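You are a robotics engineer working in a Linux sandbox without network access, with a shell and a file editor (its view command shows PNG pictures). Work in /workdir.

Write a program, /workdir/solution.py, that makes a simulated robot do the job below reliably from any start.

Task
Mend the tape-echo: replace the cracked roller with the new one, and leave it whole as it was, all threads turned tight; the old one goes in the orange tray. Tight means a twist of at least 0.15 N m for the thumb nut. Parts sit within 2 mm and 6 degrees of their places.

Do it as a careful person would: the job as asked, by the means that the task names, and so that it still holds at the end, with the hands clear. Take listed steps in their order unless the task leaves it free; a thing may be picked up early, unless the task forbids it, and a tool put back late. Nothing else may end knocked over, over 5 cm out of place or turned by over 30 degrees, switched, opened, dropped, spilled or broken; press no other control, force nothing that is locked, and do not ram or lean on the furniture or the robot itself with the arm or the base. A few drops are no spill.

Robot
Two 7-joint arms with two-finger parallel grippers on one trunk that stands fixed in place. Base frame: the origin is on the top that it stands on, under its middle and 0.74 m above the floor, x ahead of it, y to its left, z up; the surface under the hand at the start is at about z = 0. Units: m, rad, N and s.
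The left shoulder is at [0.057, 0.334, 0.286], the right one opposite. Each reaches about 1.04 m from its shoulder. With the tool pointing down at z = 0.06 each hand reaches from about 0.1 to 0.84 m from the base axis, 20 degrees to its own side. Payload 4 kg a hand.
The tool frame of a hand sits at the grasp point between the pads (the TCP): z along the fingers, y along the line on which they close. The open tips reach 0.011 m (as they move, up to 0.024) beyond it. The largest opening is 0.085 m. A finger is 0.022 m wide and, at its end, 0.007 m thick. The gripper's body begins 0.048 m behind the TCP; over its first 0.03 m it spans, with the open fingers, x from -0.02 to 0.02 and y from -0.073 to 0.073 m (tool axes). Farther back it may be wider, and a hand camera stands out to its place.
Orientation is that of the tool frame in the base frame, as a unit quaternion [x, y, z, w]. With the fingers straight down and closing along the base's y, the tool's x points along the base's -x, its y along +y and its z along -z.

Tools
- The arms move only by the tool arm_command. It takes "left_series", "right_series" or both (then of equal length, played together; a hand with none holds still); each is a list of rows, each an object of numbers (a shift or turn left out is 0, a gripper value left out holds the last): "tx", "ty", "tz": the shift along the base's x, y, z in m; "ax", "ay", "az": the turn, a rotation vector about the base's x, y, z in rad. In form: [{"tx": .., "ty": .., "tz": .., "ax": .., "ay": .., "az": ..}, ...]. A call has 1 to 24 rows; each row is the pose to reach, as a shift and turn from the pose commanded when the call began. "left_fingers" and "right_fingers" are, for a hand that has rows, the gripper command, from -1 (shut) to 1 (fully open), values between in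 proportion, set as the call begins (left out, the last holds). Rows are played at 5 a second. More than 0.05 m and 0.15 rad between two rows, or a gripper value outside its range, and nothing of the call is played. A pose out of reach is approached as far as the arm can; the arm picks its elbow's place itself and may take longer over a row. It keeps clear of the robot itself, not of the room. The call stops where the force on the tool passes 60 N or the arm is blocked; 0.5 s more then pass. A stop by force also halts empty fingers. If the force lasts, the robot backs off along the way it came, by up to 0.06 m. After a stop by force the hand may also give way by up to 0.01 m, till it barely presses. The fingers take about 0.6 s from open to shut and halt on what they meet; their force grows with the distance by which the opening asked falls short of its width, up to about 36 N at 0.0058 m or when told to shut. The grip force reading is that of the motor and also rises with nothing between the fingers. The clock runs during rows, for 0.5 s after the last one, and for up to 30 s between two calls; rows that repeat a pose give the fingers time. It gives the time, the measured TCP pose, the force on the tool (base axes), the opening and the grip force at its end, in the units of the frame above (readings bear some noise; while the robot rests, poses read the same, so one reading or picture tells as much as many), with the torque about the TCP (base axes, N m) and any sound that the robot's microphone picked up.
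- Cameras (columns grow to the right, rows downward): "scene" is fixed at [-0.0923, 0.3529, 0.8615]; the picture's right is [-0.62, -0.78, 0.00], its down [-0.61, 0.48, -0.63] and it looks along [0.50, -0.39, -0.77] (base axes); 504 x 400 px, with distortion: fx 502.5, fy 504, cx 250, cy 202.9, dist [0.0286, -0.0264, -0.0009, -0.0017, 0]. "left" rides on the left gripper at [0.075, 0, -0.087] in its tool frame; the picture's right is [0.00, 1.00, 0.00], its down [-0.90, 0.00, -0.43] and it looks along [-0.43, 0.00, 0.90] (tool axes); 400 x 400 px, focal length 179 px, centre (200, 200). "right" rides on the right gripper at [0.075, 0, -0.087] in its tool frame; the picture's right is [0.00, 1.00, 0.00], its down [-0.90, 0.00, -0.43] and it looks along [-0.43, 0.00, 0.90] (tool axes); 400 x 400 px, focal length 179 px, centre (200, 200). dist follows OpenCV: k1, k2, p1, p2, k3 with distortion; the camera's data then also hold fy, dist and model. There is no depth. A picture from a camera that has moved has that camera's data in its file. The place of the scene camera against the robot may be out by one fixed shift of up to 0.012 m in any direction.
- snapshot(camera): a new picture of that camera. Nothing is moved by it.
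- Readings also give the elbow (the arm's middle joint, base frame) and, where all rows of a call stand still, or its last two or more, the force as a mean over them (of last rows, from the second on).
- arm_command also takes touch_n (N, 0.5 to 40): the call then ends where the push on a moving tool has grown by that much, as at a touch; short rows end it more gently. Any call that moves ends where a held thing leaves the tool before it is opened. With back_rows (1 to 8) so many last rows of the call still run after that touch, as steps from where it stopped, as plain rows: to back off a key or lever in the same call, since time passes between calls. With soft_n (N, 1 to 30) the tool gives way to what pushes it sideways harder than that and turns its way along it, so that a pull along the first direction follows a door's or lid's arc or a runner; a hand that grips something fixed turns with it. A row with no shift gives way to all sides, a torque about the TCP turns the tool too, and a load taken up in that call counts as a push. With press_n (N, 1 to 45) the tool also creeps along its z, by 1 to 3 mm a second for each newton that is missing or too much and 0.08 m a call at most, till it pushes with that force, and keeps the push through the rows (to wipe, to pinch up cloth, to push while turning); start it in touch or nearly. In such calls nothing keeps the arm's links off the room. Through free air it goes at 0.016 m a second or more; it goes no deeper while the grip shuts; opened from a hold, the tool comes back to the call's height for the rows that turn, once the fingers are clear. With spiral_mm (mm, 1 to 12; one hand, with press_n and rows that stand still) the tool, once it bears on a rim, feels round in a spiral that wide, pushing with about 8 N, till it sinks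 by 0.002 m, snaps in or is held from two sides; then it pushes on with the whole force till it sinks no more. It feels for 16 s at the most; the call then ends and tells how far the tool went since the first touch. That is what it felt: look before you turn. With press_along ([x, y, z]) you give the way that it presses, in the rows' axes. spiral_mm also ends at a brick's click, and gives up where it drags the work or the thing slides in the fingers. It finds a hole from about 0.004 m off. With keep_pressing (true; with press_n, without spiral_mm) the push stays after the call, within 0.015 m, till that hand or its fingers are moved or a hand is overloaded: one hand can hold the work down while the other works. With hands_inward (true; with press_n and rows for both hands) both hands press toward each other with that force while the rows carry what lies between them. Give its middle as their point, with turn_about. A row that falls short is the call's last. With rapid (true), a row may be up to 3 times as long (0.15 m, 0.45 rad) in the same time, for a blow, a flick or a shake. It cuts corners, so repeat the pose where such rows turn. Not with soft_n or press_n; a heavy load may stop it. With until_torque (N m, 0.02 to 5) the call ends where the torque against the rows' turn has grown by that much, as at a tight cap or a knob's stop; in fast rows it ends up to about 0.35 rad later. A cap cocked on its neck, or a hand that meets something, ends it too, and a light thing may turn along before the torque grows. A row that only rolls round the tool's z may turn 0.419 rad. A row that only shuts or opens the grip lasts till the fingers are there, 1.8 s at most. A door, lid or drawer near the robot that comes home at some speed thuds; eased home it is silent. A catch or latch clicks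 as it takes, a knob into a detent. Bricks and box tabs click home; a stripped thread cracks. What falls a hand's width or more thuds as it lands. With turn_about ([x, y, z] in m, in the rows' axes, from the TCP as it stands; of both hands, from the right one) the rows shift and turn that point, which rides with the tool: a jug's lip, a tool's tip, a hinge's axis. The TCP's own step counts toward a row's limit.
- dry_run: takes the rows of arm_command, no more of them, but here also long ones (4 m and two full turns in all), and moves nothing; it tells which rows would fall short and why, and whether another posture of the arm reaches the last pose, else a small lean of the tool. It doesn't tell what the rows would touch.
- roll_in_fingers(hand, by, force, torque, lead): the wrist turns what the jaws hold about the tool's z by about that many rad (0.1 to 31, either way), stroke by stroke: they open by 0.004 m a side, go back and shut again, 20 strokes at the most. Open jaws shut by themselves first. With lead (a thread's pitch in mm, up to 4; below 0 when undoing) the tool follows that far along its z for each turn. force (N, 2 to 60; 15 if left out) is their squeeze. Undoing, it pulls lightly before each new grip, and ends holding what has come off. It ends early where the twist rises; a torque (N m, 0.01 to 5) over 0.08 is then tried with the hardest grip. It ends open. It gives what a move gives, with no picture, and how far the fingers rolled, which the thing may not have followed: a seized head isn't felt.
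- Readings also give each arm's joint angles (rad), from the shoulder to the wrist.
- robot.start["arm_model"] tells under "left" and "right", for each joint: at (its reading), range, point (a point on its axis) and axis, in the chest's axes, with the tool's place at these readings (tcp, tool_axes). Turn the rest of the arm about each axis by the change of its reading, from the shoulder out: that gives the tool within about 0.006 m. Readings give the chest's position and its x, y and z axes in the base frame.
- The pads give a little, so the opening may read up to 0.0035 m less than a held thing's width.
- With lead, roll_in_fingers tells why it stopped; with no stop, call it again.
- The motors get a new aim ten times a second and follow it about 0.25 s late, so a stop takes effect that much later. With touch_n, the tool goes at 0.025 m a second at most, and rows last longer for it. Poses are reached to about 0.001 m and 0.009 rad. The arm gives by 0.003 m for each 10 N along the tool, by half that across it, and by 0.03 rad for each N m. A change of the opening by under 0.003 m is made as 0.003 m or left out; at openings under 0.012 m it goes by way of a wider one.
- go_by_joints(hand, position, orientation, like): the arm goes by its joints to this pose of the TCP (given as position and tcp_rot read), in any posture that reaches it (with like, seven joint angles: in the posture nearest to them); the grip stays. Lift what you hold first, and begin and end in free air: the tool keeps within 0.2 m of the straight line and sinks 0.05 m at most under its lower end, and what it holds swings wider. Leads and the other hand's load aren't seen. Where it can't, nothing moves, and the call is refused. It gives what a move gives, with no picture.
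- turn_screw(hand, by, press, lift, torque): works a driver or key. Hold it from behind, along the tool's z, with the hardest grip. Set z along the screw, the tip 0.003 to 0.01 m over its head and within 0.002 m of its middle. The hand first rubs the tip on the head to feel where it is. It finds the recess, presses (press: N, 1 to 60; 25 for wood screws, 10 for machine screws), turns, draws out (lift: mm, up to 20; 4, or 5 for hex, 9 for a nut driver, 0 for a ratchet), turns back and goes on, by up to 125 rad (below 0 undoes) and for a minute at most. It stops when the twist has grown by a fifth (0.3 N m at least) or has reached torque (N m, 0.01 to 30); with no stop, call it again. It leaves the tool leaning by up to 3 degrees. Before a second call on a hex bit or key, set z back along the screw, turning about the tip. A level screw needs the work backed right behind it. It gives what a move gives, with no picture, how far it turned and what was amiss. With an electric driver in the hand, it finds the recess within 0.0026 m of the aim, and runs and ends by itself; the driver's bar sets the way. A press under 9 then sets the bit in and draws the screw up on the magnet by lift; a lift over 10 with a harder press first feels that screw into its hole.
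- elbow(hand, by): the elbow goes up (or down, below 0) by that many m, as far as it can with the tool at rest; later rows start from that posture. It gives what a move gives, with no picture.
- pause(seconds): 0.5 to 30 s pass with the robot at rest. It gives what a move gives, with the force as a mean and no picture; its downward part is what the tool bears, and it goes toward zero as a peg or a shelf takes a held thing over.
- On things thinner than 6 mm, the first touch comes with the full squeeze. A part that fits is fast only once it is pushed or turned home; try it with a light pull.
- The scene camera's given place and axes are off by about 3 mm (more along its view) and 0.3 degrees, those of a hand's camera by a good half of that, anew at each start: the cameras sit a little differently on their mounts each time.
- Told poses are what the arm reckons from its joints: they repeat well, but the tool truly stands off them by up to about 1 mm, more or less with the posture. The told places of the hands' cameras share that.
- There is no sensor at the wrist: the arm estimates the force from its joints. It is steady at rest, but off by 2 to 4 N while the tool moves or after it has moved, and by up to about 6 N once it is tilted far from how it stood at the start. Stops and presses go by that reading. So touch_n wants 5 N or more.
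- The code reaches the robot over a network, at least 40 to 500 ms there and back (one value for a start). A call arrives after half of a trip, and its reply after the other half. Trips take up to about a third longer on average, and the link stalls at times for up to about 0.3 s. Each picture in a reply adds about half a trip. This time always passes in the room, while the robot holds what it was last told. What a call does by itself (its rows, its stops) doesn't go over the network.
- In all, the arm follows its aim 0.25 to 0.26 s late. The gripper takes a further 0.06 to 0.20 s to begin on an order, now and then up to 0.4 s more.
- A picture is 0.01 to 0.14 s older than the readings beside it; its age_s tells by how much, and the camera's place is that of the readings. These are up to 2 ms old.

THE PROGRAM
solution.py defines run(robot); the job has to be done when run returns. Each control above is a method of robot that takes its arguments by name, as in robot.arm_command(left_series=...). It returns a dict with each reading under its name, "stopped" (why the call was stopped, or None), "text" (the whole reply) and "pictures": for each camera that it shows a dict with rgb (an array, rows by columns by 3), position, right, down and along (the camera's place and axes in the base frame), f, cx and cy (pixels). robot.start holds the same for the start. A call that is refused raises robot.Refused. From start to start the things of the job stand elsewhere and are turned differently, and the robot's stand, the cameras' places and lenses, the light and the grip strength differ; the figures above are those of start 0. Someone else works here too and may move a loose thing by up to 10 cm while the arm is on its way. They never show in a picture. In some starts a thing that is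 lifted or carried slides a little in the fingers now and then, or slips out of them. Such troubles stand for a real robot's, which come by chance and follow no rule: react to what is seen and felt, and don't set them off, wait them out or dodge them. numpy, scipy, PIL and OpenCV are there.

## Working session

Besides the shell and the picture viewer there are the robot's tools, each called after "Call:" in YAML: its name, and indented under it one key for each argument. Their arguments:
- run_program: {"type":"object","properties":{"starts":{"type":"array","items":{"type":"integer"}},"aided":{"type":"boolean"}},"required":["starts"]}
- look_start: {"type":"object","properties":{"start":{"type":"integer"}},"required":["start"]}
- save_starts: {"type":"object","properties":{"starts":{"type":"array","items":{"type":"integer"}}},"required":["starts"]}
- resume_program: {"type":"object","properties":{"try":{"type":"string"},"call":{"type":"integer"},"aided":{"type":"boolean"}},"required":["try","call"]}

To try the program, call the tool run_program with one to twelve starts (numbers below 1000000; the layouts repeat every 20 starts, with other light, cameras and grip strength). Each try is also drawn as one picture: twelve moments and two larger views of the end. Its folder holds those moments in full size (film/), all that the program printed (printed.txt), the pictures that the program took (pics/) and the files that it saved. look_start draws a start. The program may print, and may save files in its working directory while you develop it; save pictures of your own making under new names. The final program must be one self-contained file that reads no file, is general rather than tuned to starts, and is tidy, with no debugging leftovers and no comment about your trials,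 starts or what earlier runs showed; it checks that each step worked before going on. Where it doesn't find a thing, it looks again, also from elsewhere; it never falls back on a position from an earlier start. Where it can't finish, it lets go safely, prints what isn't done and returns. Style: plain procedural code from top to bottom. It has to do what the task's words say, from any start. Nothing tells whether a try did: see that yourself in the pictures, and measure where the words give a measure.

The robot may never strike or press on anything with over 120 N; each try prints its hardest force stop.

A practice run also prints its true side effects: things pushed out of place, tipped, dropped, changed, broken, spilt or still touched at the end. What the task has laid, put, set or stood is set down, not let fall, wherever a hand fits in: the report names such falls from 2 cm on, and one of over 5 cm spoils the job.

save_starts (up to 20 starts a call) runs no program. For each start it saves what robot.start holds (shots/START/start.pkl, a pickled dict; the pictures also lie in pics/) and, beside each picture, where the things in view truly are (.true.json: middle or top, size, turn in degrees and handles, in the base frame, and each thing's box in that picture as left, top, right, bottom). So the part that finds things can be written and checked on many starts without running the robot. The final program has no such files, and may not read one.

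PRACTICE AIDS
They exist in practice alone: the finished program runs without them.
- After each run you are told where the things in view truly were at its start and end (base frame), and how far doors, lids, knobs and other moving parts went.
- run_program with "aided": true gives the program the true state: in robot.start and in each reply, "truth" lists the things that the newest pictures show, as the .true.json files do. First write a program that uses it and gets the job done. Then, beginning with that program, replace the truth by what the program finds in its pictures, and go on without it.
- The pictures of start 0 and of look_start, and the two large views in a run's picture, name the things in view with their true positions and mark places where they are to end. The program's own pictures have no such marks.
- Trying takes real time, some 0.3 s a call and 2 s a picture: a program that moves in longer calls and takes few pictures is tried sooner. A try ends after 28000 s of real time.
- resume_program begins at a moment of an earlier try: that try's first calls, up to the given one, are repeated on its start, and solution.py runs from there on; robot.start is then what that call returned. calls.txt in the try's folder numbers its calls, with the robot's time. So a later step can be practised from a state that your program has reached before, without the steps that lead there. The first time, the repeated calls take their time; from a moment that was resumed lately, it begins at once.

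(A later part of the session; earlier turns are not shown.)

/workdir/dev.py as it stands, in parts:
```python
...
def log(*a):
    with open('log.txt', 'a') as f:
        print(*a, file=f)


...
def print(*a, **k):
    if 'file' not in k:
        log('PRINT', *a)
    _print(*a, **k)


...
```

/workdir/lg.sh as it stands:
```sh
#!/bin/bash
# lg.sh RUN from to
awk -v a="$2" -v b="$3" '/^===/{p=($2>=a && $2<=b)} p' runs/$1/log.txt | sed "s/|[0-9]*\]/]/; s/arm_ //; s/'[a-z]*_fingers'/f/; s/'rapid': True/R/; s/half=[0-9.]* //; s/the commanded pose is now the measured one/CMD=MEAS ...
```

View /workdir/runs/018_start106/film.png

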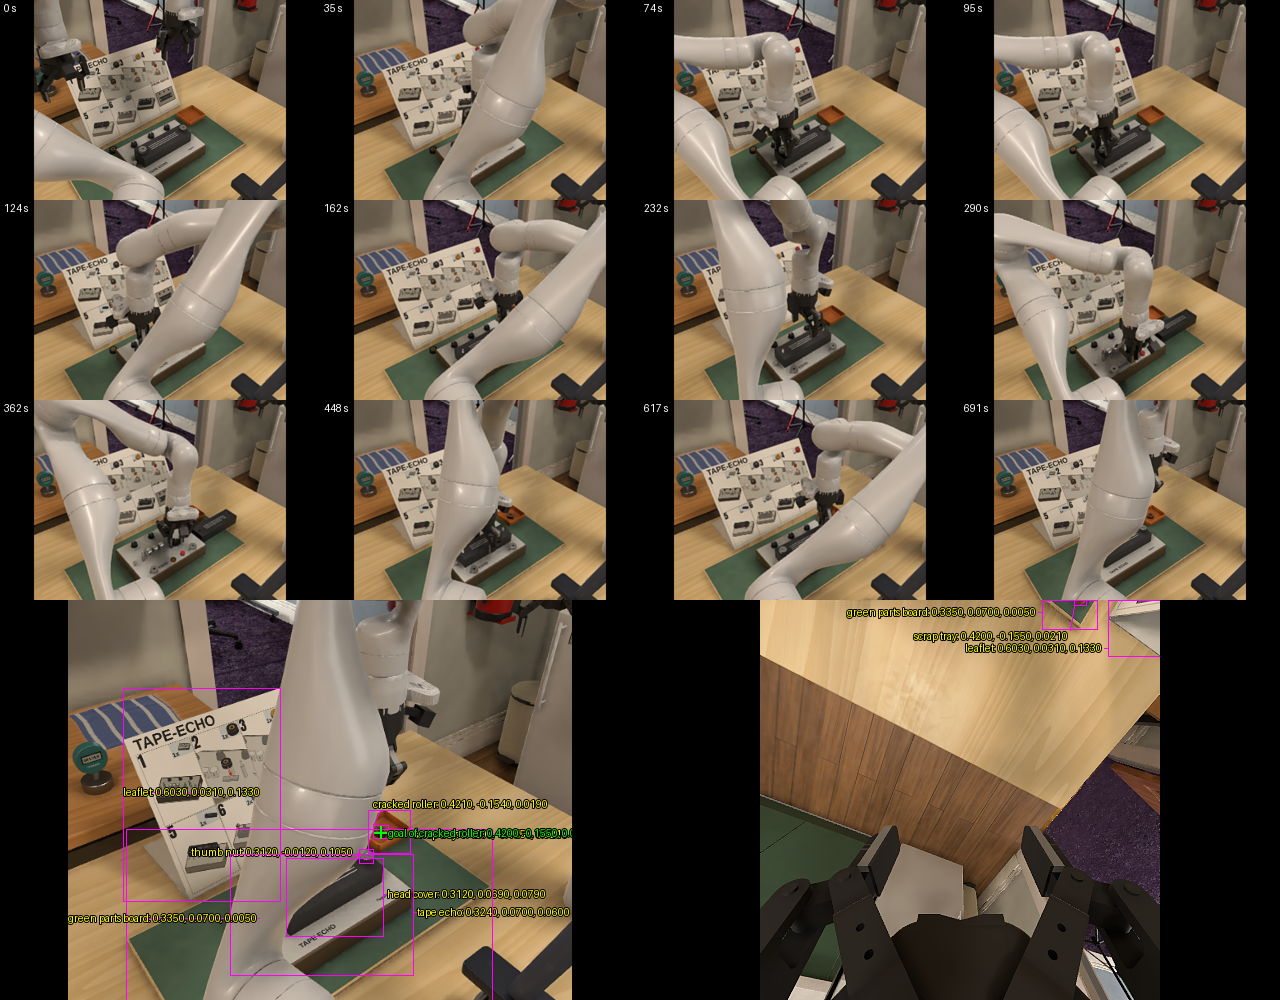

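```bash
cd /workdir; ./lg.sh 018_start104 13 13 200 | sed 's/err=None true=None//' | head -75
```

```text
=== 13 put the cover back (after call 246)
247 [500.2] l n1 [0.3053,0.0247,0.1505] y=-26.7 l=0.4 F=[-0.9,1.2,-1.8] g=0.0312 ff=0.0  
248 [502.7] l n5 [0.2246,-0.1814,0.1505] y=90.8 l=0.2 F=[0.1,-1.3,-1.0] g=0.085 ff=0.1 {R,f: 1.0} 
249 [505.2] l n5 [0.2259,-0.1806,0.1091] y=90.5 l=0.3 F=[-0.9,-1.1,0.7] g=0.085 ff=0.1 {'touch_n': 15,f: 1.0} 
   SEE s042 cover -> [0.2252,-0.1808,0.009,1.5704] []  0.3s
251 [507.2] l n1 [0.226,-0.1808,0.1094] y=89.8 l=0.4 F=[0.3,-1.1,0.9] g=0.085 ff=0.1 {f: 1.0} 
   SEE s043 cover -> [0.2253,-0.1809,0.009,1.5704] []  0.4s
253 [509.8] l n1 [0.2253,-0.1803,0.0651] y=89.9 l=0.4 F=[-0.5,0.4,-1.3] g=0.0745 ff=0.0 {f: 0.74} 
254 [511.9] l n6 [0.2251,-0.1811,0.0449] y=89.8 l=0.4 F=[0.4,-0.2,0.0] g=0.0745 ff=0.0 {'touch_n': 10} 
255 [513.9] l n2 [0.225,-0.1813,0.0452] y=89.8 l=0.3 F=[0.2,0.3,-0.1] g=0.0562 ff=29.4 {f: -1.0} 
256 [515.5] l n3 [0.2257,-0.1806,0.0733] y=89.8 l=0.3 F=[0.0,-0.1,-1.2] g=0.0199 ff=2.6  ['stopped in row 3 (left hand): the held thing left the tool; CMD=MEAS']
PRINT Mishap: the cover slipped out of the fingers.
257 [517.2] l n4 [0.2262,-0.1808,0.15] y=89.8 l=0.2 F=[0.0,-1.3,-3.5] g=0.0 ff=21.5  
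=== 13 put the cover back (after call 257)
258 [519.8] l n5 [0.2257,-0.18,0.1086] y=89.8 l=0.4 F=[0.0,-0.9,-0.1] g=0.085 ff=0.0 {'touch_n': 15,f: 1.0} 
   SEE s044 cover -> [0.2247,-0.1807,0.0082,1.5676,0.0229,0.0016] []  1.9s
260 [523.3] l n1 [0.2246,-0.1808,0.1078] y=89.9 l=0.3 F=[-0.6,-0.1,0.3] g=0.085 ff=0.1 {f: 1.0} 
   SEE s045 cover -> [0.2244,-0.1809,0.0082,1.5666,0.0171,-0.0459] []  1.8s
262 [527.3] l n1 [0.2237,-0.1809,0.0646] y=89.8 l=1.6 F=[-0.5,-0.8,0.2] g=0.0745 ff=0.0 {f: 0.74} 
263 [529.4] l n6 [0.2243,-0.1811,0.0438] y=89.8 l=1.6 F=[-1.2,-0.7,0.8] g=0.0745 ff=0.1 {'touch_n': 10} 
264 [531.1] l n2 [0.2244,-0.1811,0.0444] y=90.0 l=2.0 F=[-0.6,-0.7,-0.8] g=0.0566 ff=29.1 {f: -1.0} 
265 [532.8] l n4 [0.2241,-0.1815,0.0756] y=90.0 l=0.2 F=[0.8,-1.5,-2.0] g=0.0566 ff=29.6  
266 [534.1] l n1 [0.2254,-0.1809,0.0635] y=90.0 l=0.2 F=[0.3,-1.6,0.5] g=0.0566 ff=30.0  
267 [536.4] l n7 [0.2264,-0.1817,0.0444] y=90.5 l=0.5 F=[-0.1,0.0,0.3] g=0.0562 ff=29.7 {'touch_n': 7} ["stopped in row 7 (left hand): the force on the tool changed by as much as was asked; the comman
268 [537.9] l n2 [0.2259,-0.1809,0.0446] y=90.5 l=0.5 F=[0.7,-1.1,-1.4] g=0.0745 ff=0.0 {f: 0.74} 
269 [539.0] l n1 [0.2257,-0.1808,0.0743] y=90.4 l=0.2 F=[-0.4,-1.1,-0.4] g=0.0745 ff=0.0  
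270 [540.6] l n1 [0.2246,-0.1809,0.1091] y=90.5 l=0.2 F=[-0.1,-1.5,-1.5] g=0.085 ff=0.1 {f: 1.0} 
   SEE s046 cover -> [0.2263,-0.1811,0.009,1.5829] []  0.3s
272 [542.5] l n1 [0.2259,-0.1809,0.1088] y=90.5 l=0.0 F=[-1.2,-1.4,-1.1] g=0.085 ff=0.0 {f: 1.0} 
   SEE s047 cover -> [0.2266,-0.1809,0.009,1.5819] []  0.4s
274 [545.1] l n1 [0.2264,-0.1805,0.0651] y=90.5 l=0.0 F=[-0.7,-0.9,-0.1] g=0.0745 ff=0.0 {f: 0.74} 
275 [547.2] l n6 [0.2266,-0.1807,0.0453] y=90.5 l=0.0 F=[-0.7,-1.3,1.9] g=0.0745 ff=0.1 {'touch_n': 10} 
276 [549.4] l n2 [0.2265,-0.1808,0.0456] y=90.5 l=0.2 F=[-1.2,-0.1,0.3] g=0.0562 ff=29.8 {f: -1.0} 
277 [550.9] l n3 [0.2264,-0.1806,0.0733] y=90.5 l=0.4 F=[0.4,-0.9,-2.1] g=0.0562 ff=29.3  
278 [552.6] l n2 [0.2261,-0.1812,0.1582] y=90.5 l=0.3 F=[-0.8,-1.3,-1.5] g=0.0 ff=23.8  ['stopped in row 2 (left hand): the held thing left the tool; CMD=MEAS']
PRINT Mishap: the cover slipped out of the fingers.
279 [554.1] l n2 [0.2261,-0.1811,0.1582] y=90.6 l=0.1 F=[-0.7,-0.7,-1.5] g=0.0121 ff=0.1 {f: -0.72} 
280 [555.2] l n1 [0.2261,-0.1811,0.1582] y=90.6 l=0.1 F=[-0.7,-0.7,-1.5] g=0.0121 ff=0.1  
=== 13 put the cover back (after call 280)
281 [558.1] l n5 [0.2256,-0.1813,0.1089] y=90.5 l=0.1 F=[-1.5,-0.4,1.0] g=0.085 ff=0.0 {'touch_n': 15,f: 1.0} 
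   SEE s048 cover -> [0.2534,-0.1976,0.0083,1.7748,0.0124,0.013] []  2.1s
283 [561.9] l n1 [0.2261,-0.1814,0.1499] y=90.5 l=0.3 F=[-0.5,-0.6,-2.6] g=0.085 ff=0.1  
284 [563.1] l n2 [0.2541,-0.1981,0.1506] y=101.6 l=0.3 F=[-1.1,0.3,-2.1] g=0.085 ff=0.0 {f: 1.0} 
285 [565.7] l n5 [0.2534,-0.1969,0.1084] y=101.4 l=0.2 F=[1.0,-1.8,-0.7] g=0.085 ff=0.1 {'touch_n': 15,f: 1.0} 
   SEE s049 cover -> [0.2536,-0.1975,0.0082,1.7703,0.0302,-0.0264] []  2.1s
287 [569.9] l n1 [0.2528,-0.1982,0.0641] y=101.5 l=1.6 F=[0.0,-1.6,-1.2] g=0.0741 ff=0.1 {f: 0.74} 
288 [571.8] l n5 [0.2534,-0.1977,0.0435] y=101.5 l=1.5 F=[0.0,-0.4,0.3] g=0.0741 ff=0.1 {'touch_n': 10} 
289 [574.0] l n2 [0.2537,-0.1978,0.044] y=101.5 l=1.5 F=[-0.3,-0.6,0.2] g=0.0562 ff=29.6 {f: -1.0} 
290 [575.7] l n4 [0.2536,-0.1974,0.0742] y=101.4 l=0.1 F=[-0.7,-0.5,-2.9] g=0.0562 ff=29.4  
291 [577.2] l n2 [0.2537,-0.1969,0.1574] y=101.6 l=0.4 F=[0.3,-0.3,-1.3] g=0.0562 ff=30.0  
292 [578.5] l n2 [0.2255,-0.1807,0.1581] y=90.3 l=0.1 F=[0.5,-1.0,-0.1] g=0.0562 ff=29.2  
293 [580.0] l n3 [0.2259,-0.1818,0.0631] y=90.4 l=0.2 F=[-1.2,-1.7,-0.3] g=0.0562 ff=29.7  
294 [582.4] l n7 [0.2261,-0.1814,0.0443] y=90.3 l=0.5 F=[0.3,-2.0,0.1] g=0.0562 ff=29.5 {'touch_n': 7} ["stopped in row 7 (left hand): the force on the tool changed by as much as was asked; the comman
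295 [583.9] l n2 [0.2251,-0.1816,0.044] y=90.4 l=0.2 F=[-0.9,-1.8,0.0] g=0.0745 ff=0.0 {f: 0.74} 
296 [585.0] l n1 [0.2257,-0.1805,0.0739] y=90.4 l=0.4 F=[1.8,-0.4,-2.4] g=0.0745 ff=0.1  
297 [586.6] l n1 [0.2254,-0.1806,0.109] y=90.4 l=0.1 F=[1.6,-1.2,-2.0] g=0.085 ff=0.1 {f: 1.0} 
   SEE s050 cover -> [0.2253,-0.1817,0.009,1.5786] []  0.4s
299 [588.7] l n1 [0.2251,-0.1823,0.1087] y=90.4 l=0.1 F=[1.9,-0.6,-2.1] g=0.085 ff=0.0 {f: 1.0} 
   SEE s051 cover -> [0.2253,-0.1818,0.009,1.5788] []  0.4s
301 [591.2] l n1 [0.2251,-0.1812,0.0649] y=90.4 l=0.2 F=[0.1,0.5,0.6] g=0.0745 ff=0.1 {f: 0.74} 
302 [593.1] l n5 [0.2252,-0.1815,0.045] y=90.4 l=0.2 F=[2.0,0.8,0.0] g=0.0745 ff=0.1 {'touch_n': 10} 
303 [595.3] l n2 [0.2251,-0.1815,0.0453] y=90.4 l=0.3 F=[1.5,0.3,-1.4] g=0.0562 ff=29.1 {f: -1.0} 
304 [596.8] l n3 [0.2251,-0.1814,0.0731] y=90.4 l=0.6 F=[-1.2,0.1,-3.6] g=0.0562 ff=29.6  
305 [598.1] l n2 [0.225,-0.1812,0.1585] y=90.3 l=0.3 F=[0.3,-0.9,-2.7] g=0.0562 ff=30.6  
306 [600.4] l n6 [0.3118,0.0697,0.1574] y=90.3 l=0.0 F=[-0.7,0.7,-1.2] g=0.0562 ff=29.6  
307 [601.4] l n1 [0.3116,0.0692,0.1232] y=90.3 l=0.1 F=[-1.1,-1.1,-0.9] g=0.0562 ff=29.5  
308 [604.2] l n9 [0.3117,0.0692,0.0961] y=90.3 l=0.1 F=[0.2,-0.8,0.3] g=0.0562 ff=29.5 {'touch_n': 7} ["stopped in row 9 (left hand): the force on the tool changed by as much as was asked; the command
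309 [605.9] l n2 [0.3118,0.0693,0.0962] y=90.3 l=0.1 F=[0.3,-1.3,0.8] g=0.0745 ff=0.1 {f: 0.74} 
310 [607.0] l n1 [0.3117,0.0693,0.1266] y=90.3 l=0.1 F=[-0.7,-0.1,-0.9] g=0.0745 ff=0.1  
311 [608.6] l n1 [0.3117,0.0699,0.1601] y=90.3 l=0.1 F=[0.5,-0.1,-1.5] g=0.085 ff=0.1 {f: 1.0} 
   SEE s052 cover -> [0.3114,0.0688,0.06,1.5773] []  0.8s
313 [611.0] l n1 [0.3113,0.0685,0.1599] y=90.3 l=0.5 F=[1.3,0.0,-0.8] g=0.085 ff=0.1 {f: 1.0} 
   SEE s053 cover -> [0.3115,0.0687,0.06,1.5763] []  0.7s
315 [613.4] l n1 [0.311,0.069,0.1421] y=90.3 l=0.2 F=[0.1,-0.9,-0.3] g=0.085 ff=0.0  
316 [615.5] l n2 [0.3111,0.0689,0.142] y=90.3 l=0.1 F=[0.0,-0.9,0.0] g=0.0 ff=24.9 {f: -1.0} 
```

```bash
cd /workdir; ./lg.sh 018_start111 14 14 215 | sed 's/err=None true=None//' | cut -c1-215 | head -135
```

```text
=== 14 screw the left nut on (after call 238)
239 [397.7] r n1 [0.3118,-0.0807,0.1508] y=-90.5 l=0.2 F=[1.1,-1.2,-0.8] g=0.0 ff=22.8  
240 [399.4] r n4 [0.258,0.0052,0.1503] y=-0.2 l=0.2 F=[1.1,-1.1,-1.7] g=0.0399 ff=0.0 {R,f: -0.07} 
241 [401.2] r n4 [0.2575,0.0048,0.1177] y=0.0 l=0.6 F=[-0.2,-1.4,-0.6] g=0.0399 ff=0.1 {'touch_n': 15,f: -0.07} 
   SEE s042 left nut -> [0.2557,0.0046,0.059,0.0] [None,0.44]  0.1s
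243 [402.2] r n1 [0.2557,0.0047,0.1177] y=0.0 l=0.1 F=[2.6,-0.7,-0.5] g=0.0399 ff=0.1 {f: -0.07} 
   SEE s043 left nut -> [0.2557,0.0042,0.059,0.0] [None,0.45]  0.1s
245 [403.7] r n1 [0.2557,0.0046,0.1052] y=0.0 l=0.1 F=[0.8,-0.9,0.8] g=0.036 ff=0.0 {f: -0.16} 
246 [405.5] r n6 [0.2556,0.0045,0.0852] y=-0.6 l=0.0 F=[1.2,-0.1,-0.4] g=0.036 ff=0.0 {'touch_n': 10} 
247 [406.8] r n2 [0.2556,0.0046,0.0851] y=-0.6 l=0.1 F=[1.2,-0.6,-0.2] g=0.024 ff=27.9 {f: -1.0} 
248 [408.0] r n3 [0.2558,0.0043,0.1131] y=-0.6 l=0.2 F=[0.3,0.1,-2.2] g=0.024 ff=27.2  
249 [408.8] r n1 [0.2554,0.0044,0.1482] y=-0.5 l=0.0 F=[0.2,-0.8,0.1] g=0.024 ff=28.3  
250 [410.4] r n4 [0.3134,0.0017,0.1478] y=77.9 l=0.3 F=[-1.1,-2.0,-1.1] g=0.024 ff=27.8 {R} 
251 [411.1] r n1 [0.3126,0.0013,0.1462] y=78.4 l=0.3 F=[1.7,-1.1,-0.7] g=0.024 ff=27.7  
252 [412.8] r n7 [0.3122,0.001,0.1341] y=78.3 l=0.1 F=[-0.3,-1.1,-1.2] g=0.024 ff=28.3 {'touch_n': 7} ["stopped in row 5 (right hand): the force on the tool changed by as much as was asked; the commanded pose now li
253 [420.9] r n1 [0.3124,0.0004,0.1283] y=77.2 l=0.9 F=[-0.3,-2.7,0.7] g=0.0236 ff=27.7 {'press_n': 9,'spiral_mm': 5} ['the right tool went since the first touch: [0.0,-0.0001,-0.0012]','stopped in row 1 (right hand
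254 [421.7] r n1 [0.3124,0.0007,0.1283] y=77.0 l=0.2 F=[0.0,-2.2,2.4] g=0.0236 ff=27.9  
255 [426.9] r n16 [0.313,0.0011,0.127] y=-243.2 l=0.3 F=[0.0,-0.6,0.1] g=0.0231 ff=27.5 {R,f: -1.0} 
256 [427.7] r n1 [0.313,0.0012,0.127] y=-243.0 l=0.3 F=[1.7,0.8,-1.5] g=0.0231 ff=28.3  
257 [429.0] r n3 [0.313,0.0012,0.1271] y=-243.1 l=0.3 F=[0.3,-0.7,-1.0] g=0.0231 ff=28.1 {'touch_n': 8} ["stopped in row 3 (right hand): the force on the tool changed by as much as was asked; the commanded pose now 
258 [429.8] r n1 [0.3132,0.0011,0.1271] y=-243.1 l=0.3 F=[0.6,-0.3,-0.2] g=0.0231 ff=27.8  
259 [435.1] r n16 [0.3129,0.0006,0.1294] y=78.6 l=0.6 F=[-0.7,-1.2,0.6] g=0.036 ff=0.3 {R,f: -0.16} 
260 [440.4] r n16 [0.3136,-0.0001,0.1288] y=-243.2 l=0.3 F=[1.6,-2.3,-0.6] g=0.0236 ff=27.8 {R,f: -1.0} 
261 [446.0] r n16 [0.3124,0.0003,0.1284] y=78.1 l=0.7 F=[0.8,-1.0,-1.9] g=0.0355 ff=0.1 {R,f: -0.16} 
262 [451.3] r n16 [0.3134,0.0002,0.1282] y=-243.3 l=0.3 F=[2.8,-1.2,0.7] g=0.024 ff=28.7 {R,f: -1.0} 
263 [456.9] r n16 [0.3119,0.0006,0.1274] y=78.3 l=0.8 F=[-0.5,-0.1,-1.3] g=0.036 ff=0.0 {R,f: -0.16} 
264 [462.5] r n16 [0.3133,0.0005,0.1267] y=-243.1 l=0.3 F=[3.3,-2.7,-1.0] g=0.0236 ff=28.2 {R,f: -1.0} 
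265 [468.0] r n16 [0.3126,0.0004,0.1259] y=78.2 l=0.7 F=[-0.8,-1.4,-1.1] g=0.0355 ff=0.0 {R,f: -0.16} 
266 [473.3] r n16 [0.3133,0.0006,0.1257] y=-243.0 l=0.2 F=[3.2,-2.6,-2.2] g=0.0231 ff=27.6 {R,f: -1.0} 
267 [478.6] r n16 [0.3124,0.0004,0.1265] y=78.4 l=0.7 F=[0.8,-0.9,-0.8] g=0.0355 ff=0.0 {R,f: -0.16} 
268 [484.3] r n16 [0.3129,0.0006,0.1251] y=-243.2 l=0.2 F=[1.5,0.3,-0.3] g=0.0236 ff=28.3 {R,f: -1.0} 
269 [489.6] r n16 [0.3126,0.0001,0.125] y=78.2 l=0.8 F=[1.9,-1.9,-1.1] g=0.0355 ff=0.0 {R,f: -0.16} 
270 [495.2] r n16 [0.3132,0.001,0.1226] y=-228.5 l=0.3 F=[2.3,0.9,-1.3] g=0.0236 ff=27.3 {R,f: -1.0} 
271 [498.2] r n9 [0.3126,0.0004,0.1244] y=-82.3 l=0.8 F=[-0.3,0.1,-1.1] g=0.0352 ff=0.0 {R,f: -0.16} 
272 [509.4] roll r n0 [0.3121,0.0002,0.1239] y=-87.0 l=0.4 F=[1.3,-2.3,0.0] g=0.0355 ff=0.0 {'by': 10,'torque': 0.22,'lead': 1.0} ['fingers rolled: 0.035','strokes: 2','stopped: the twist at the wrist rose to the to
273 [510.3] r n1 [0.3123,0.0007,0.1563] y=-87.0 l=0.3 F=[0.6,-0.7,-2.1] g=0.0355 ff=0.1  
274 [511.7] r n2 [0.3118,0.0003,0.1558] y=-87.0 l=0.3 F=[2.2,1.3,-0.7] g=0.0 ff=22.7 {f: -1.0} 
275 [513.0] r n8 [0.3121,0.0004,0.1486] y=-87.0 l=0.3 F=[1.7,-2.0,-1.3] g=0.0 ff=22.7 {'touch_n': 6} ["stopped in row 4 (right hand): the force on the tool changed by as much as was asked; the commanded pose now lie
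276 [513.8] r n1 [0.3119,0.0005,0.1562] y=-87.0 l=0.3 F=[-0.1,-2.3,-1.4] g=0.0 ff=22.8  
PRINT Mishap: the left nut is not right down.
277 [515.1] r n2 [0.312,0.0005,0.1561] y=-87.0 l=0.3 F=[0.1,-2.3,-1.2] g=0.0121 ff=0.0 {f: -0.72} 
278 [515.9] r n1 [0.312,0.0005,0.1561] y=-87.0 l=0.3 F=[-0.1,-2.4,-1.3] g=0.0121 ff=0.0  
=== 14 screw the left nut on (after call 278)
279 [516.6] r n1 [0.3117,0.0002,0.163] y=-87.0 l=0.3 F=[1.2,-0.8,-0.8] g=0.0121 ff=0.0  
280 [518.4] r n4 [0.3138,0.0015,0.1632] y=0.2 l=0.1 F=[-0.1,-2.8,-1.8] g=0.0399 ff=0.1 {R,f: -0.07} 
   SEE s044 left nut -> [0.3082,0.0006,0.1042,0.0] [None,0.28,0.64]  0.1s
282 [519.4] r n1 [0.3082,-0.0001,0.1626] y=-0.1 l=0.1 F=[0.2,-0.5,0.3] g=0.0399 ff=0.0 {f: -0.07} 
   SEE s045 left nut -> [0.3082,0.0014,0.1042,0.0] [None,0.28,0.66]  0.1s
284 [520.4] r n1 [0.3085,0.0014,0.1637] y=-0.1 l=0.1 F=[-0.7,-1.5,0.1] g=0.0399 ff=0.1 {f: -0.07} 
   SEE s046 left nut -> [0.3082,0.0014,0.1042,0.0] [None,0.29,0.65]  0.1s
286 [521.4] r n1 [0.3082,0.0011,0.1632] y=-0.1 l=0.1 F=[0.3,-1.3,-0.4] g=0.0399 ff=0.0 {f: -0.07} 
   SEE s047 left nut -> [0.3082,0.0014,0.1042,0.0] [None,0.28,0.66]  0.1s
288 [525.4] r n11 [0.3082,0.0016,0.1503] y=-243.1 l=0.0 F=[-0.2,-1.5,0.7] g=0.0399 ff=0.1 {R} 
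289 [526.4] r n1 [0.3082,0.0016,0.1503] y=-242.9 l=0.2 F=[-0.3,-1.4,0.5] g=0.036 ff=0.1 {f: -0.16} 
290 [528.1] r n6 [0.308,0.0009,0.1306] y=-242.9 l=0.2 F=[0.7,-2.1,0.0] g=0.036 ff=0.1 {'touch_n': 10} 
291 [529.3] r n2 [0.3113,0.0032,0.1311] y=-242.9 l=0.4 F=[6.4,4.1,1.8] g=0.024 ff=28.4 {f: -1.0} 
292 [530.6] r n3 [0.3108,0.003,0.1314] y=-242.8 l=0.4 F=[-2.6,-1.4,3.6] g=0.024 ff=28.2 {'touch_n': 8} ["stopped in row 3 (right hand): the force on the tool changed by as much as was asked; the commanded pose now l
293 [531.4] r n1 [0.3108,0.003,0.1314] y=-242.9 l=0.4 F=[-1.5,-1.0,1.2] g=0.024 ff=28.1  
294 [537.2] r n16 [0.3139,0.0038,0.1362] y=77.8 l=0.3 F=[1.1,-1.4,-0.2] g=0.0 ff=23.1 {R,f: -1.0} ['stopped in row 16 (right hand): the held thing left the tool; CMD=MEAS']
PRINT Mishap: the arm did not get there (stopped in row 16 (right hand): the held thing left the tool; CMD=MEAS).
295 [538.6] r n2 [0.3136,0.0038,0.1362] y=77.8 l=0.3 F=[0.9,-2.7,1.8] g=0.0121 ff=0.0 {f: -0.72} 
296 [539.3] r n1 [0.3129,0.0032,0.1497] y=77.8 l=0.2 F=[-0.9,-1.1,-2.0] g=0.0121 ff=0.2  
=== 14 screw the left nut on (after call 296)
297 [540.1] r n1 [0.3131,0.0031,0.1636] y=77.8 l=0.2 F=[0.0,-0.7,-0.6] g=0.0121 ff=0.1  
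298 [541.5] r n4 [0.3077,0.0011,0.1627] y=-0.5 l=0.4 F=[1.3,-1.1,1.0] g=0.0399 ff=0.2 {R,f: -0.07} 
   SEE s048 left nut -> [0.307,0.0018,0.1042,0.0] [None,0.27,0.64]  0.1s
300 [542.5] r n1 [0.3072,0.002,0.163] y=-0.2 l=0.2 F=[-0.4,-0.2,0.1] g=0.0399 ff=0.0 {f: -0.07} 
   SEE s049 left nut -> [0.3074,0.0014,0.1042,0.0] [None,0.25,0.65]  0.1s
302 [543.5] r n1 [0.3073,0.0019,0.1632] y=-0.2 l=0.4 F=[0.8,-1.8,0.6] g=0.0399 ff=0.1 {f: -0.07} 
   SEE s050 left nut -> [0.3072,0.0016,0.1042,0.0] [None,None,0.62]  0.1s
304 [544.5] r n1 [0.3072,0.002,0.1629] y=-0.2 l=0.2 F=[1.6,-2.2,-0.6] g=0.0399 ff=0.0 {f: -0.07} 
   SEE s051 left nut -> [0.3072,0.0012,0.1042,0.0] [None,0.25,0.63]  0.1s
306 [548.5] r n11 [0.3075,0.0015,0.1503] y=-242.8 l=0.4 F=[0.3,-1.3,0.0] g=0.0399 ff=0.1 {R} 
307 [549.8] r n1 [0.3069,0.0008,0.1497] y=-242.9 l=0.3 F=[0.5,-1.7,0.5] g=0.036 ff=0.1 {f: -0.16} 
308 [551.4] r n5 [0.3071,0.002,0.1298] y=-243.0 l=0.5 F=[-0.8,-1.9,0.5] g=0.036 ff=0.0 {'touch_n': 10} 
309 [552.7] r n2 [0.3103,0.0035,0.1305] y=-242.9 l=0.4 F=[6.7,4.0,-0.8] g=0.024 ff=27.6 {f: -1.0} 
310 [554.0] r n3 [0.3104,0.0033,0.1305] y=-242.9 l=0.2 F=[-0.3,-0.7,-1.1] g=0.024 ff=28.6 {'touch_n': 8} ["stopped in row 3 (right hand): the force on the tool changed by as much as was asked; the commanded pose now
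311 [554.7] r n1 [0.3103,0.0033,0.1305] y=-242.9 l=0.2 F=[0.6,-0.7,-1.0] g=0.024 ff=28.1  
312 [559.8] r n16 [0.3116,0.0024,0.1304] y=78.2 l=0.2 F=[-1.5,-6.6,-3.3] g=0.0231 ff=27.3 {R,f: -1.0} 
313 [561.1] r n3 [0.3117,0.0024,0.1305] y=78.2 l=0.3 F=[-2.7,-5.6,0.5] g=0.0231 ff=27.2 {'touch_n': 8} ["stopped in row 3 (right hand): the force on the tool changed by as much as was asked; the commanded pose now l
314 [561.9] r n1 [0.3117,0.0027,0.1305] y=77.9 l=0.4 F=[2.2,-8.3,-1.4] g=0.0231 ff=27.8  
315 [567.6] r n16 [0.3091,0.005,0.1301] y=-243.6 l=0.4 F=[0.6,-0.2,-0.5] g=0.0355 ff=0.0 {R,f: -0.16} 
316 [572.9] r n16 [0.3118,0.004,0.1308] y=78.1 l=0.5 F=[2.8,-4.1,0.3] g=0.0231 ff=27.9 {R,f: -1.0} 
317 [574.2] r n3 [0.3119,0.004,0.131] y=78.2 l=0.3 F=[0.9,-3.8,-1.8] g=0.0231 ff=27.8 {'touch_n': 8} ["stopped in row 3 (right hand): the force on the tool changed by as much as was asked; the commanded pose now lie
318 [575.0] r n1 [0.312,0.0041,0.131] y=77.8 l=0.3 F=[5.8,-3.7,0.4] g=0.0231 ff=27.6  
319 [580.7] r n16 [0.3077,0.0045,0.1303] y=-243.3 l=1.0 F=[1.3,-1.1,-1.2] g=0.0355 ff=0.0 {R,f: -0.16} 
320 [586.5] r n16 [0.3106,0.0049,0.1313] y=78.2 l=0.3 F=[3.9,-1.5,-0.4] g=0.0236 ff=27.9 {R,f: -1.0} 
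321 [587.8] r n3 [0.3106,0.0048,0.1313] y=78.4 l=0.2 F=[1.6,-2.3,-0.9] g=0.0236 ff=27.9 {'touch_n': 8} ["stopped in row 3 (right hand): the force on the tool changed by as much as was asked; the commanded pose now l
322 [588.6] r n1 [0.3106,0.0048,0.1313] y=77.7 l=0.2 F=[8.1,1.5,-0.8] g=0.0236 ff=28.2  
323 [594.6] r n16 [0.3058,0.0041,0.1306] y=-243.1 l=0.7 F=[0.9,-0.3,-1.7] g=0.0355 ff=0.1 {R,f: -0.16} 
324 [600.1] r n16 [0.3098,0.0031,0.1313] y=78.0 l=0.5 F=[6.7,-4.4,-1.3] g=0.0231 ff=27.1 {R,f: -1.0} 
325 [601.5] r n3 [0.3099,0.0031,0.1314] y=78.2 l=0.3 F=[-1.0,-5.2,1.3] g=0.0231 ff=28.1 {'touch_n': 8} ["stopped in row 3 (right hand): the force on the tool changed by as much as was asked; the commanded pose now l
326 [602.3] r n1 [0.31,0.0031,0.1314] y=77.9 l=0.1 F=[-0.3,-3.0,0.6] g=0.0231 ff=28.0  
327 [608.0] r n16 [0.31,0.0035,0.131] y=-243.2 l=0.3 F=[1.3,-1.7,-0.9] g=0.0355 ff=0.1 {R,f: -0.16} 
328 [613.4] r n16 [0.3099,0.0026,0.1315] y=78.1 l=0.3 F=[-2.7,-5.5,-0.4] g=0.0236 ff=28.2 {R,f: -1.0} 
329 [614.8] r n3 [0.3099,0.0026,0.1316] y=78.6 l=0.1 F=[-1.5,-5.4,0.2] g=0.0236 ff=27.8 {'touch_n': 8} ["stopped in row 3 (right hand): the force on the tool changed by as much as was asked; the commanded pose now l
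330 [615.6] r n1 [0.3099,0.0026,0.1316] y=77.7 l=0.3 F=[-1.0,-7.0,0.3] g=0.0236 ff=27.8  
331 [621.4] r n16 [0.3094,0.0034,0.1308] y=-244.1 l=0.4 F=[0.6,-1.8,-1.3] g=0.0355 ff=0.1 {R,f: -0.16} 
332 [627.0] r n16 [0.3101,0.0034,0.1313] y=77.8 l=0.4 F=[-0.7,-4.8,-0.7] g=0.024 ff=28.3 {R,f: -1.0} 
333 [628.3] r n3 [0.3102,0.0033,0.1313] y=77.9 l=0.2 F=[0.4,-4.5,-2.0] g=0.024 ff=27.7 {'touch_n': 8} ["stopped in row 3 (right hand): the force on the tool changed by as much as was asked; the commanded pose now li
334 [629.1] r n1 [0.3102,0.0034,0.1313] y=77.9 l=0.2 F=[0.1,-4.8,-1.8] g=0.024 ff=28.1  
335 [634.5] r n16 [0.3092,0.0035,0.1305] y=-243.3 l=0.4 F=[0.7,-0.5,-0.4] g=0.036 ff=0.0 {R,f: -0.16} 
336 [640.0] r n16 [0.3101,0.0029,0.1309] y=78.0 l=0.2 F=[-4.1,-6.6,1.1] g=0.0231 ff=27.3 {R,f: -1.0} 
337 [641.4] r n3 [0.3101,0.0029,0.1309] y=78.4 l=0.1 F=[-4.0,-4.3,0.4] g=0.0231 ff=27.9 {'touch_n': 8} ["stopped in row 3 (right hand): the force on the tool changed by as much as was asked; the commanded pose now l
338 [642.1] r n1 [0.3101,0.0029,0.1309] y=77.7 l=0.2 F=[-4.1,-6.3,-1.0] g=0.0231 ff=28.0  
339 [647.9] r n16 [0.309,0.0044,0.1303] y=-243.5 l=0.3 F=[0.0,-1.5,-1.5] g=0.0355 ff=0.1 {R,f: -0.16} 
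340 [653.6] r n16 [0.3097,0.0041,0.1322] y=77.7 l=0.1 F=[1.6,-1.4,1.5] g=0.0236 ff=27.9 {R,f: -1.0} 
341 [654.9] r n3 [0.3094,0.0039,0.1363] y=77.5 l=0.2 F=[1.5,-0.6,-1.0] g=0.0236 ff=28.1 {'touch_n': 8} 
342 [656.1] r n3 [0.309,0.0037,0.1643] y=77.5 l=0.1 F=[1.7,-1.1,-1.4] g=0.0236 ff=27.3  
343 [656.8] r n1 [0.3128,0.0013,0.1463] y=78.0 l=0.4 F=[0.5,-0.6,0.8] g=0.0236 ff=28.0  
344 [658.5] r n7 [0.3125,0.0011,0.1361] y=78.0 l=0.2 F=[0.2,-1.5,-0.7] g=0.0236 ff=27.4 {'touch_n': 7} ["stopped in row 5 (right hand): the force on the tool changed by as much as was asked; the commanded pose now l
345 [664.2] r n1 [0.3101,0.0041,0.1304] y=78.0 l=0.2 F=[2.4,-1.8,1.6] g=0.0236 ff=28.0 {'press_n': 9,'spiral_mm': 5} ['the right tool went since the first touch: [-0.0024,0.003,-0.0058]','stopped in row 1 (right han
346 [664.9] r n1 [0.3101,0.0041,0.1304] y=77.9 l=0.3 F=[1.9,-2.3,3.6] g=0.0236 ff=27.5  
347 [670.1] r n16 [0.3094,0.0037,0.1287] y=-243.3 l=0.4 F=[-3.8,-4.4,0.0] g=0.0231 ff=27.7 {R,f: -1.0} 
348 [670.8] r n1 [0.3093,0.0038,0.1287] y=-243.3 l=0.1 F=[-3.8,-4.9,-1.5] g=0.0231 ff=27.4  
349 [672.1] r n3 [0.3093,0.0037,0.1287] y=-243.5 l=0.1 F=[-3.0,-2.2,-2.8] g=0.0231 ff=27.5 {'touch_n': 8} ["stopped in row 3 (right hand): the force on the tool changed by as much as was asked; the commanded pose no
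350 [672.9] r n1 [0.3093,0.0038,0.1287] y=-242.9 l=0.1 F=[-5.0,-3.2,-4.7] g=0.0231 ff=27.9  
351 [679.1] r n16 [0.3106,0.0047,0.1303] y=78.7 l=0.4 F=[-0.8,-1.4,-2.4] g=0.0352 ff=0.0 {R,f: -0.16} 
352 [684.6] r n16 [0.3093,0.004,0.1289] y=-243.1 l=0.1 F=[-4.8,-3.3,-0.7] g=0.0231 ff=28.3 {R,f: -1.0} 
353 [690.9] r n16 [0.3107,0.0048,0.1284] y=78.1 l=0.4 F=[1.0,-0.3,-1.6] g=0.0355 ff=0.1 {R,f: -0.16} 
354 [696.4] r n16 [0.3093,0.0041,0.1275] y=-243.2 l=0.3 F=[-5.5,-3.1,-1.4] g=0.024 ff=27.7 {R,f: -1.0} 
355 [702.8] r n16 [0.3107,0.0044,0.1276] y=78.4 l=0.4 F=[0.8,-0.5,-0.4] g=0.036 ff=0.1 {R,f: -0.16} 
356 [708.2] r n16 [0.3094,0.0043,0.1264] y=-243.2 l=0.1 F=[-5.4,-5.6,-1.5] g=0.024 ff=28.0 {R,f: -1.0} 
357 [714.3] r n16 [0.3109,0.0044,0.1263] y=78.6 l=0.6 F=[0.0,0.0,-1.5] g=0.036 ff=0.1 {R,f: -0.16} 
358 [719.7] r n16 [0.3096,0.004,0.1254] y=-243.3 l=0.0 F=[-6.1,-6.4,0.5] g=0.0231 ff=27.5 {R,f: -1.0} 
359 [725.9] r n16 [0.3108,0.0045,0.1254] y=78.2 l=0.5 F=[1.4,-0.9,0.1] g=0.0355 ff=0.1 {R,f: -0.16} 
360 [731.4] r n16 [0.3096,0.0038,0.1246] y=-243.2 l=0.1 F=[-5.2,-4.8,-0.7] g=0.0231 ff=28.5 {R,f: -1.0} 
361 [737.3] r n16 [0.3112,0.0047,0.125] y=78.6 l=0.2 F=[1.6,-1.4,1.1] g=0.0355 ff=0.0 {R,f: -0.16} 
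362 [742.7] r n16 [0.3113,0.002,0.1251] y=-227.5 l=0.9 F=[-3.7,-9.6,-0.6] g=0.0231 ff=27.9 {R,f: -1.0} 
363 [746.5] r n9 [0.3109,0.0048,0.1241] y=-82.3 l=0.7 F=[1.4,-2.6,-0.2] g=0.0355 ff=0.0 {R,f: -0.16} 
364 [757.6] roll r n0 [0.3102,0.005,0.1238] y=-85.1 l=0.5 F=[1.4,-0.6,-0.4] g=0.036 ff=0.0 {'by': 10,'torque': 0.22,'lead': 1.0} ['fingers rolled: 0.035','strokes: 2','stopped: the twist at the wrist rose to the tor
365 [758.6] r n1 [0.3106,0.0046,0.1565] y=-85.1 l=0.1 F=[-0.5,-0.7,-0.2] g=0.036 ff=0.0  
366 [760.0] r n2 [0.3106,0.0046,0.1565] y=-85.1 l=0.1 F=[-0.5,-0.9,-0.2] g=0.0 ff=22.5 {f: -1.0} 
367 [762.2] r n8 [0.3099,0.0047,0.1358] y=-85.1 l=0.2 F=[0.8,-0.6,0.5] g=0.0 ff=22.3 {'touch_n': 6} ["stopped in row 8 (right hand): the force on the tool changed by as much as was asked; the commanded pose now lies
368 [763.0] r n1 [0.3098,0.0044,0.1561] y=-85.1 l=0.3 F=[0.6,0.5,-1.6] g=0.0 ff=22.8  
```

```bash
cd /workdir; cat slides.py | head -40; ls runs | sed 's/_start.*//' | uniq -c | tr '\n' ' '; echo; for r in runs/01[0-8]*; do if ! grep -q "^DROP" $r/log.txt 2>/dev/null; then m=$(grep -h "PRINT Mishap\|PRINT Stopped" $r/log.txt 2>/dev/null | cut -c7-70 | tr '\n' '|'); [ -n "$m" ] && echo "$r $m"; fi; done | cut -c1-260
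```

```text
import re,glob,sys
for d in sorted(glob.glob('runs/0*')):
    if d[5:8]<sys.argv[1]: continue
    try: L=open(d+'/log.txt').read().split('\n')
    except: continue
    out=[];prev=None;step=None
    for l in L:
        if l.startswith('==='): step=l.split()[1]
        m=re.match(r'\d+ \[.*?\] \S+ . n\d+ \[(.*?)\] .*?g=(\S+) ff=(\S+)',l)
        if l.startswith('PRINT') and 'calls' not in l and 'mended' not in l: out.append('\n    '+l+'\n')
        if not m: continue
        z=float(m[1].split(',')[2]);g=float(m[2]);ff=float(m[3])
        if prev and prev[2]>10 and ff<5 and prev[1]>0.005 and ' n2 ' in l: out.append(f'{step}:{prev[0]*1000:.1f}')
        prev=(z,g,ff)
    print(d[5:],' '.join(out))
      1 002       1 003       1 004       1 005       2 006      12 007       1 008       1 009       1 010       1 011       4 012       4 013       4 014      12 015      12 016      12 017      12 018 
runs/012_start20 Stopped: the right nut is not in its seat. Not done: screw the r|
runs/012_start28 Stopped: the spacer could not be brought to its place. Not done:|
runs/015_start70 Mishap: the old roller slipped out of the fingers.|Mishap: the cap did not snap home.|
runs/015_start72 Mishap: the cover slipped out of the fingers.|
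runs/018_start104 Mishap: something is in the way under the cover.|Mishap: the cover slipped out of the fingers.|Mishap: the cover slipped out of the fingers.|
runs/018_start111 Mishap: the left nut is not right down.|Mishap: the arm did not get there (stopped in row 16 (right hand|
```

```bash
cd /workdir; python3 slides.py 015 | grep -v "^017\|PRINT\|^$" | cut -c1-170 | grep "^01[568]"; echo; python3 - <<'EOF'
import re,glob,collections
# false touches: guarded moves that stopped early, by threshold
c=collections.Counter(); early=[]
for d in sorted(glob.glob('runs/01[5-8]*')):
    L=open(d+'/log.txt').read().split('\n')
    for i,l in enumerate(L):
        m=re.match(r"\d+ \[.*?\] \S+ . n(\d+) \[(.*?)\] .*?g=(\S+) ff=(\S+) \{'touch_n': (\d+)",l)
        if not m: continue
        n,f=int(m[1]),int(m[5]); s=re.search(r'stopped in row (\d+)',l)
        c[f]+=1
        if s and f in(6,10,15) and (f!=6 or int(s[1])<n-2): early.append((d[5:],l.split()[0],f,n,s[1],m[2],m[3]))
print(c); [print(e) for e in early]
EOF
```

```text
015_start64 3:85.1 4:85.0 6:44.9 7:83.8 8:83.2 9:37.0 10:88.5 11:100.0 12:105.3 13:96.0
015_start66 3:84.9 4:85.5 6:45.6 7:83.4 8:83.3 9:38.0 10:87.8 11:100.5 12:106.5 13:100.4
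015_start67 3:85.0 4:84.6 6:45.2 7:83.8 8:83.2 9:37.7 10:88.7 11:100.5 12:105.7 13:95.9
015_start70 3:85.4 4:84.4 6:45.3 7:83.6 8:83.8 
015_start72 3:85.1 4:85.7 
015_start73 3:85.2 4:85.1 6:45.3 7:83.2 8:83.1 9:38.2 10:89.0 11:100.0 12:105.8 13:96.7
015_start74 3:85.3 4:85.5 6:45.0 7:83.6 8:83.7 9:37.8 10:89.0 11:100.4 12:106.2 13:95.8
015_start75 3:85.2 4:84.9 6:44.8 7:83.8 8:83.6 9:38.5 10:88.8 11:100.4 12:106.1 13:95.9
015_start78 3:85.1 4:85.1 6:45.3 7:84.0 8:83.2 9:38.1 10:89.1 11:100.1 12:106.0 13:96.3
015_start79 3:84.5 4:84.9 6:44.9 7:84.0 8:83.1 9:37.9 10:87.6 11:99.8 12:106.1 13:96.3
015_start80 3:84.2 4:85.3 6:45.1 7:83.8 8:83.3 9:37.5 10:88.9 11:100.1 12:105.8 13:95.5
015_start82 3:85.1 4:84.4 6:44.9 7:83.6 8:33.5 9:37.4 10:88.8 11:100.4 12:105.7 13:95.7
016_start40 3:154.2 
016_start41 3:84.6 4:155.5 
016_start43 3:84.2 4:160.3 
016_start44 3:85.1 4:151.1 
016_start46 3:138.9 
016_start47 3:140.6 
016_start49 3:84.6 4:154.6 
016_start50 3:155.0 
016_start51 3:85.1 4:149.8 
016_start52 3:159.7 
016_start53 3:150.5 
016_start54 3:151.6 
018_start100 3:85.2 4:85.5 6:45.8 7:84.0 8:83.5 9:38.0 10:89.0 11:100.5 12:106.3 13:95.8
018_start101 3:85.4 4:85.1 6:45.4 7:84.0 8:83.6 9:38.2 10:88.6 11:100.3 12:105.8 13:96.4
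018_start102 3:84.7 4:84.7 6:45.1 7:84.0 8:33.2 9:38.1 10:89.0 11:100.2 12:106.3 13:96.5
018_start103 3:84.3 4:84.8 6:45.3 7:83.6 8:83.1 9:37.8 10:88.9 11:100.2 12:106.5 13:95.9
018_start104 3:85.2 4:85.6 
018_start105 3:85.0 4:84.9 6:45.4 7:83.5 8:83.0 9:38.2 10:88.4 11:100.3 12:106.5 13:96.5
018_start106 3:84.9 4:85.8 6:45.0 7:84.0 8:83.4 9:37.8 10:89.2 11:103.3 12:105.9 13:96.2
018_start107 3:83.7 4:84.4 6:45.9 7:83.9 8:83.8 9:37.9 10:88.5 11:100.9 12:106.3 13:95.5
018_start108 3:85.4 4:35.4 6:45.2 7:84.3 8:83.3 9:37.8 10:88.5 11:100.1 12:106.1 13:96.1
018_start109 3:84.8 4:85.0 6:45.1 7:84.1 8:83.5 9:37.6 10:88.9 11:100.1 12:106.1 13:95.9
018_start110 3:84.8 4:85.2 6:45.1 7:83.8 8:83.3 9:38.3 10:88.9 11:100.2 12:106.1 13:96.5
018_start111 3:84.7 4:85.0 6:45.2 7:83.9 8:84.1 9:37.9 10:88.7 11:100.1 12:105.8 13:96.1 

Counter({10: 681, 7: 448, 15: 252, 8: 211, 6: 114, 13: 68, 20: 37})
('016_start41', '175', 10, 5, '4', '0.234, -0.0521, 0.0988', '0.0308')
('016_start44', '413', 10, 6, '6', '0.2857, -0.0386, 0.0955', '0.0356')
('016_start44', '424', 10, 5, '5', '0.2856, -0.039, 0.096', '0.0356')
('016_start44', '431', 10, 5, '5', '0.2841, -0.0405, 0.0957', '0.0356')
('016_start46', '199', 10, 6, '6', '0.267, 0.0667, 0.0915', '0.0308')
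('016_start47', '160', 10, 6, '2', '0.2848, 0.0462, 0.1043', '0.031')
('016_start50', '242', 10, 7, '3', '0.3255, 0.0381, 0.1077', '0.0408')
('016_start53', '244', 10, 5, '5', '0.2318, -0.0025, 0.0924', '0.0308')
('017_start27', '120', 10, 7, '3', '0.2466, -0.1022, 0.0717', '0.0748')
('017_start27', '127', 10, 8, '3', '0.2493, -0.0993, 0.0721', '0.0757')
('017_start27', '134', 10, 7, '3', '0.248, -0.1006, 0.0715', '0.0748')
('017_start27', '141', 10, 8, '3', '0.2488, -0.0994, 0.0721', '0.0751')
('018_start111', '275', 6, 8, '4', '0.3121, 0.0004, 0.1486', '0.0')
```

```bash
cd /workdir; for r in runs/01[2-8]*; do grep -q "^DROP" $r/log.txt 2>/dev/null && continue; awk -v r=$r '/^===/{s=$2} /SEE.*half=0.0(18|40) -> None/{print r, "step", s, $0}' $r/log.txt | cut -c1-170; done; echo; for r in runs/018*; do echo -n "$r "; grep "SEE.*tray half=0.040\|SEE.*new roller" $r/log.txt | sed 's/.*SEE s[0-9]* //; s/half=//; s/err=.*//' | awk '{printf "%s %s %s%s | ", substr($1,1,1), "", $(($1=="tray")?4:5), $(($1=="tray")?5:6)}' | cut -c1-230; echo; done
```

```text
runs/014_start61 step 10    SEE s027 new roller half=0.018 -> None [None] err=None true=([0.39, -0.019, 0.015], 0) 0.0s
runs/015_start70 step 9    SEE s020 old roller half=0.018 -> None [None] err=None true=([0.351, 0.006, 0.065], 180) 0.1s
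runs/015_start72 step 10    SEE s029 new roller half=0.018 -> None [None] err=None true=([0.446, 0.277, 0.015], 0) 0.0s

runs/018_start100 n  [0.3681,0.1783, | n  None[None, | t  [0.372,-0.2064, | t  [0.373,-0.2059, | t  [0.371,-0.2061, | t  [0.37,-0.2061, | n  [0.3689,0.1803, | n  [0.3681,0.1799, | n  [0.2554,-0.0255, | n  [0.255,-0.0259, | 

runs/018_start101 n  [0.4037,0.0681, | n  [0.4025,0.0691, | t  [0.368,-0.2544, | t  [0.3695,-0.2544, | t  [0.3692,-0.2544, | t  [0.3702,-0.2544, | n  [0.4033,0.0697, | n  [0.4033,0.0701, | n  [0.2554,-0.0759, | n  [0.2554,-0.0755, | 

runs/018_start102 n  [0.395,0.2563, | n  None[None, | t  [0.368,-0.1047, | t  [0.3685,-0.1047, | t  [0.3692,-0.1047, | t  [0.3697,-0.1052, | n  [0.3966,0.2547, | n  [0.397,0.2547, | n  [0.2555,0.0744, | n  [0.2555,0.0744, | 

runs/018_start103 n  [0.3436,0.2471, | n  None[None, | t  [0.3707,-0.1536, | t  [0.3712,-0.1541, | t  [0.3709,-0.1544, | t  [0.3704,-0.1539, | n  [0.344,0.2443, | n  [0.3436,0.2443, | n  [0.2559,0.0246, | n  [0.2559,0.025, | 

runs/018_start104 n  [0.4584,0.1717, | n  None[None, | t  [0.4194,-0.1552, | t  [0.4189,-0.1552, | t  [0.4202,-0.1557, | t  [0.4202,-0.1557, | n  [0.4616,0.1709, | n  [0.462,0.1705, | n  [0.305,0.0254, | n  [0.305,0.0254, | 

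runs/018_start105 n  [0.3968,0.1985, | n  None[None, | t  [0.3694,-0.2055, | t  [0.3699,-0.2045, | t  [0.3696,-0.2045, | t  [0.3691,-0.2045, | n  [0.3952,0.1977, | n  [0.3952,0.1977, | n  [0.2545,-0.0252, | n  [0.2545,-0.0252, | 

runs/018_start106 n  None[None, | n  None[None, | t  [0.4194,-0.1539, | t  [0.4209,-0.1544, | t  [0.4201,-0.1551, | t  [0.4201,-0.1551, | n  [0.4488,0.1884, | n  [0.4484,0.188, | n  [0.4484,0.188, | n  [0.3045,0.0252, | n  [0.3049,0.0252, | 

runs/018_start107 n  [0.4425,0.1221, | n  None[None, | t  [0.4207,-0.1564, | t  [0.4197,-0.1559, | t  [0.4207,-0.1556, | t  [0.4202,-0.1561, | n  [0.4421,0.1201, | n  [0.4421,0.1197, | n  [0.3046,0.0241, | n  [0.3046,0.0241, | 

runs/018_start108 n  [0.4151,0.0631, | n  None[None, | t  [0.3711,-0.304, | t  [0.3706,-0.3035, | t  [0.3714,-0.3038, | t  [0.3704,-0.3038, | n  [0.4147,0.0607, | n  [0.4143,0.0607, | n  [0.2562,-0.1244, | n  [0.2562,-0.1244, | 

runs/018_start109 n  [0.3863,0.2299, | n  None[None, | t  [0.37,-0.2047, | t  [0.3705,-0.2052, | t  [0.3702,-0.2054, | t  [0.3707,-0.2059, | n  [0.3887,0.2291, | n  [0.3891,0.2291, | n  [0.2557,-0.0255, | n  [0.2557,-0.0255, | 

runs/018_start110 n  [0.4446,0.1257, | n  None[None, | t  [0.4196,-0.1547, | t  [0.4196,-0.1552, | t  [0.4196,-0.1549, | t  [0.4196,-0.1549, | n  [0.4462,0.1249, | n  [0.4466,0.1249, | n  [0.3054,0.025, | n  [0.3054,0.025, | 

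runs/018_start111 n  [0.4579,0.0339, | n  [0.459,0.0312, | t  [0.418,-0.3048, | t  [0.4195,-0.3048, | t  [0.4192,-0.3048, | t  [0.4192,-0.3048, | n  [0.4607,0.0331, | n  [0.4607,0.0327, | n  [0.3056,-0.1251, | n  [0.3052,-0.1251, | 
```

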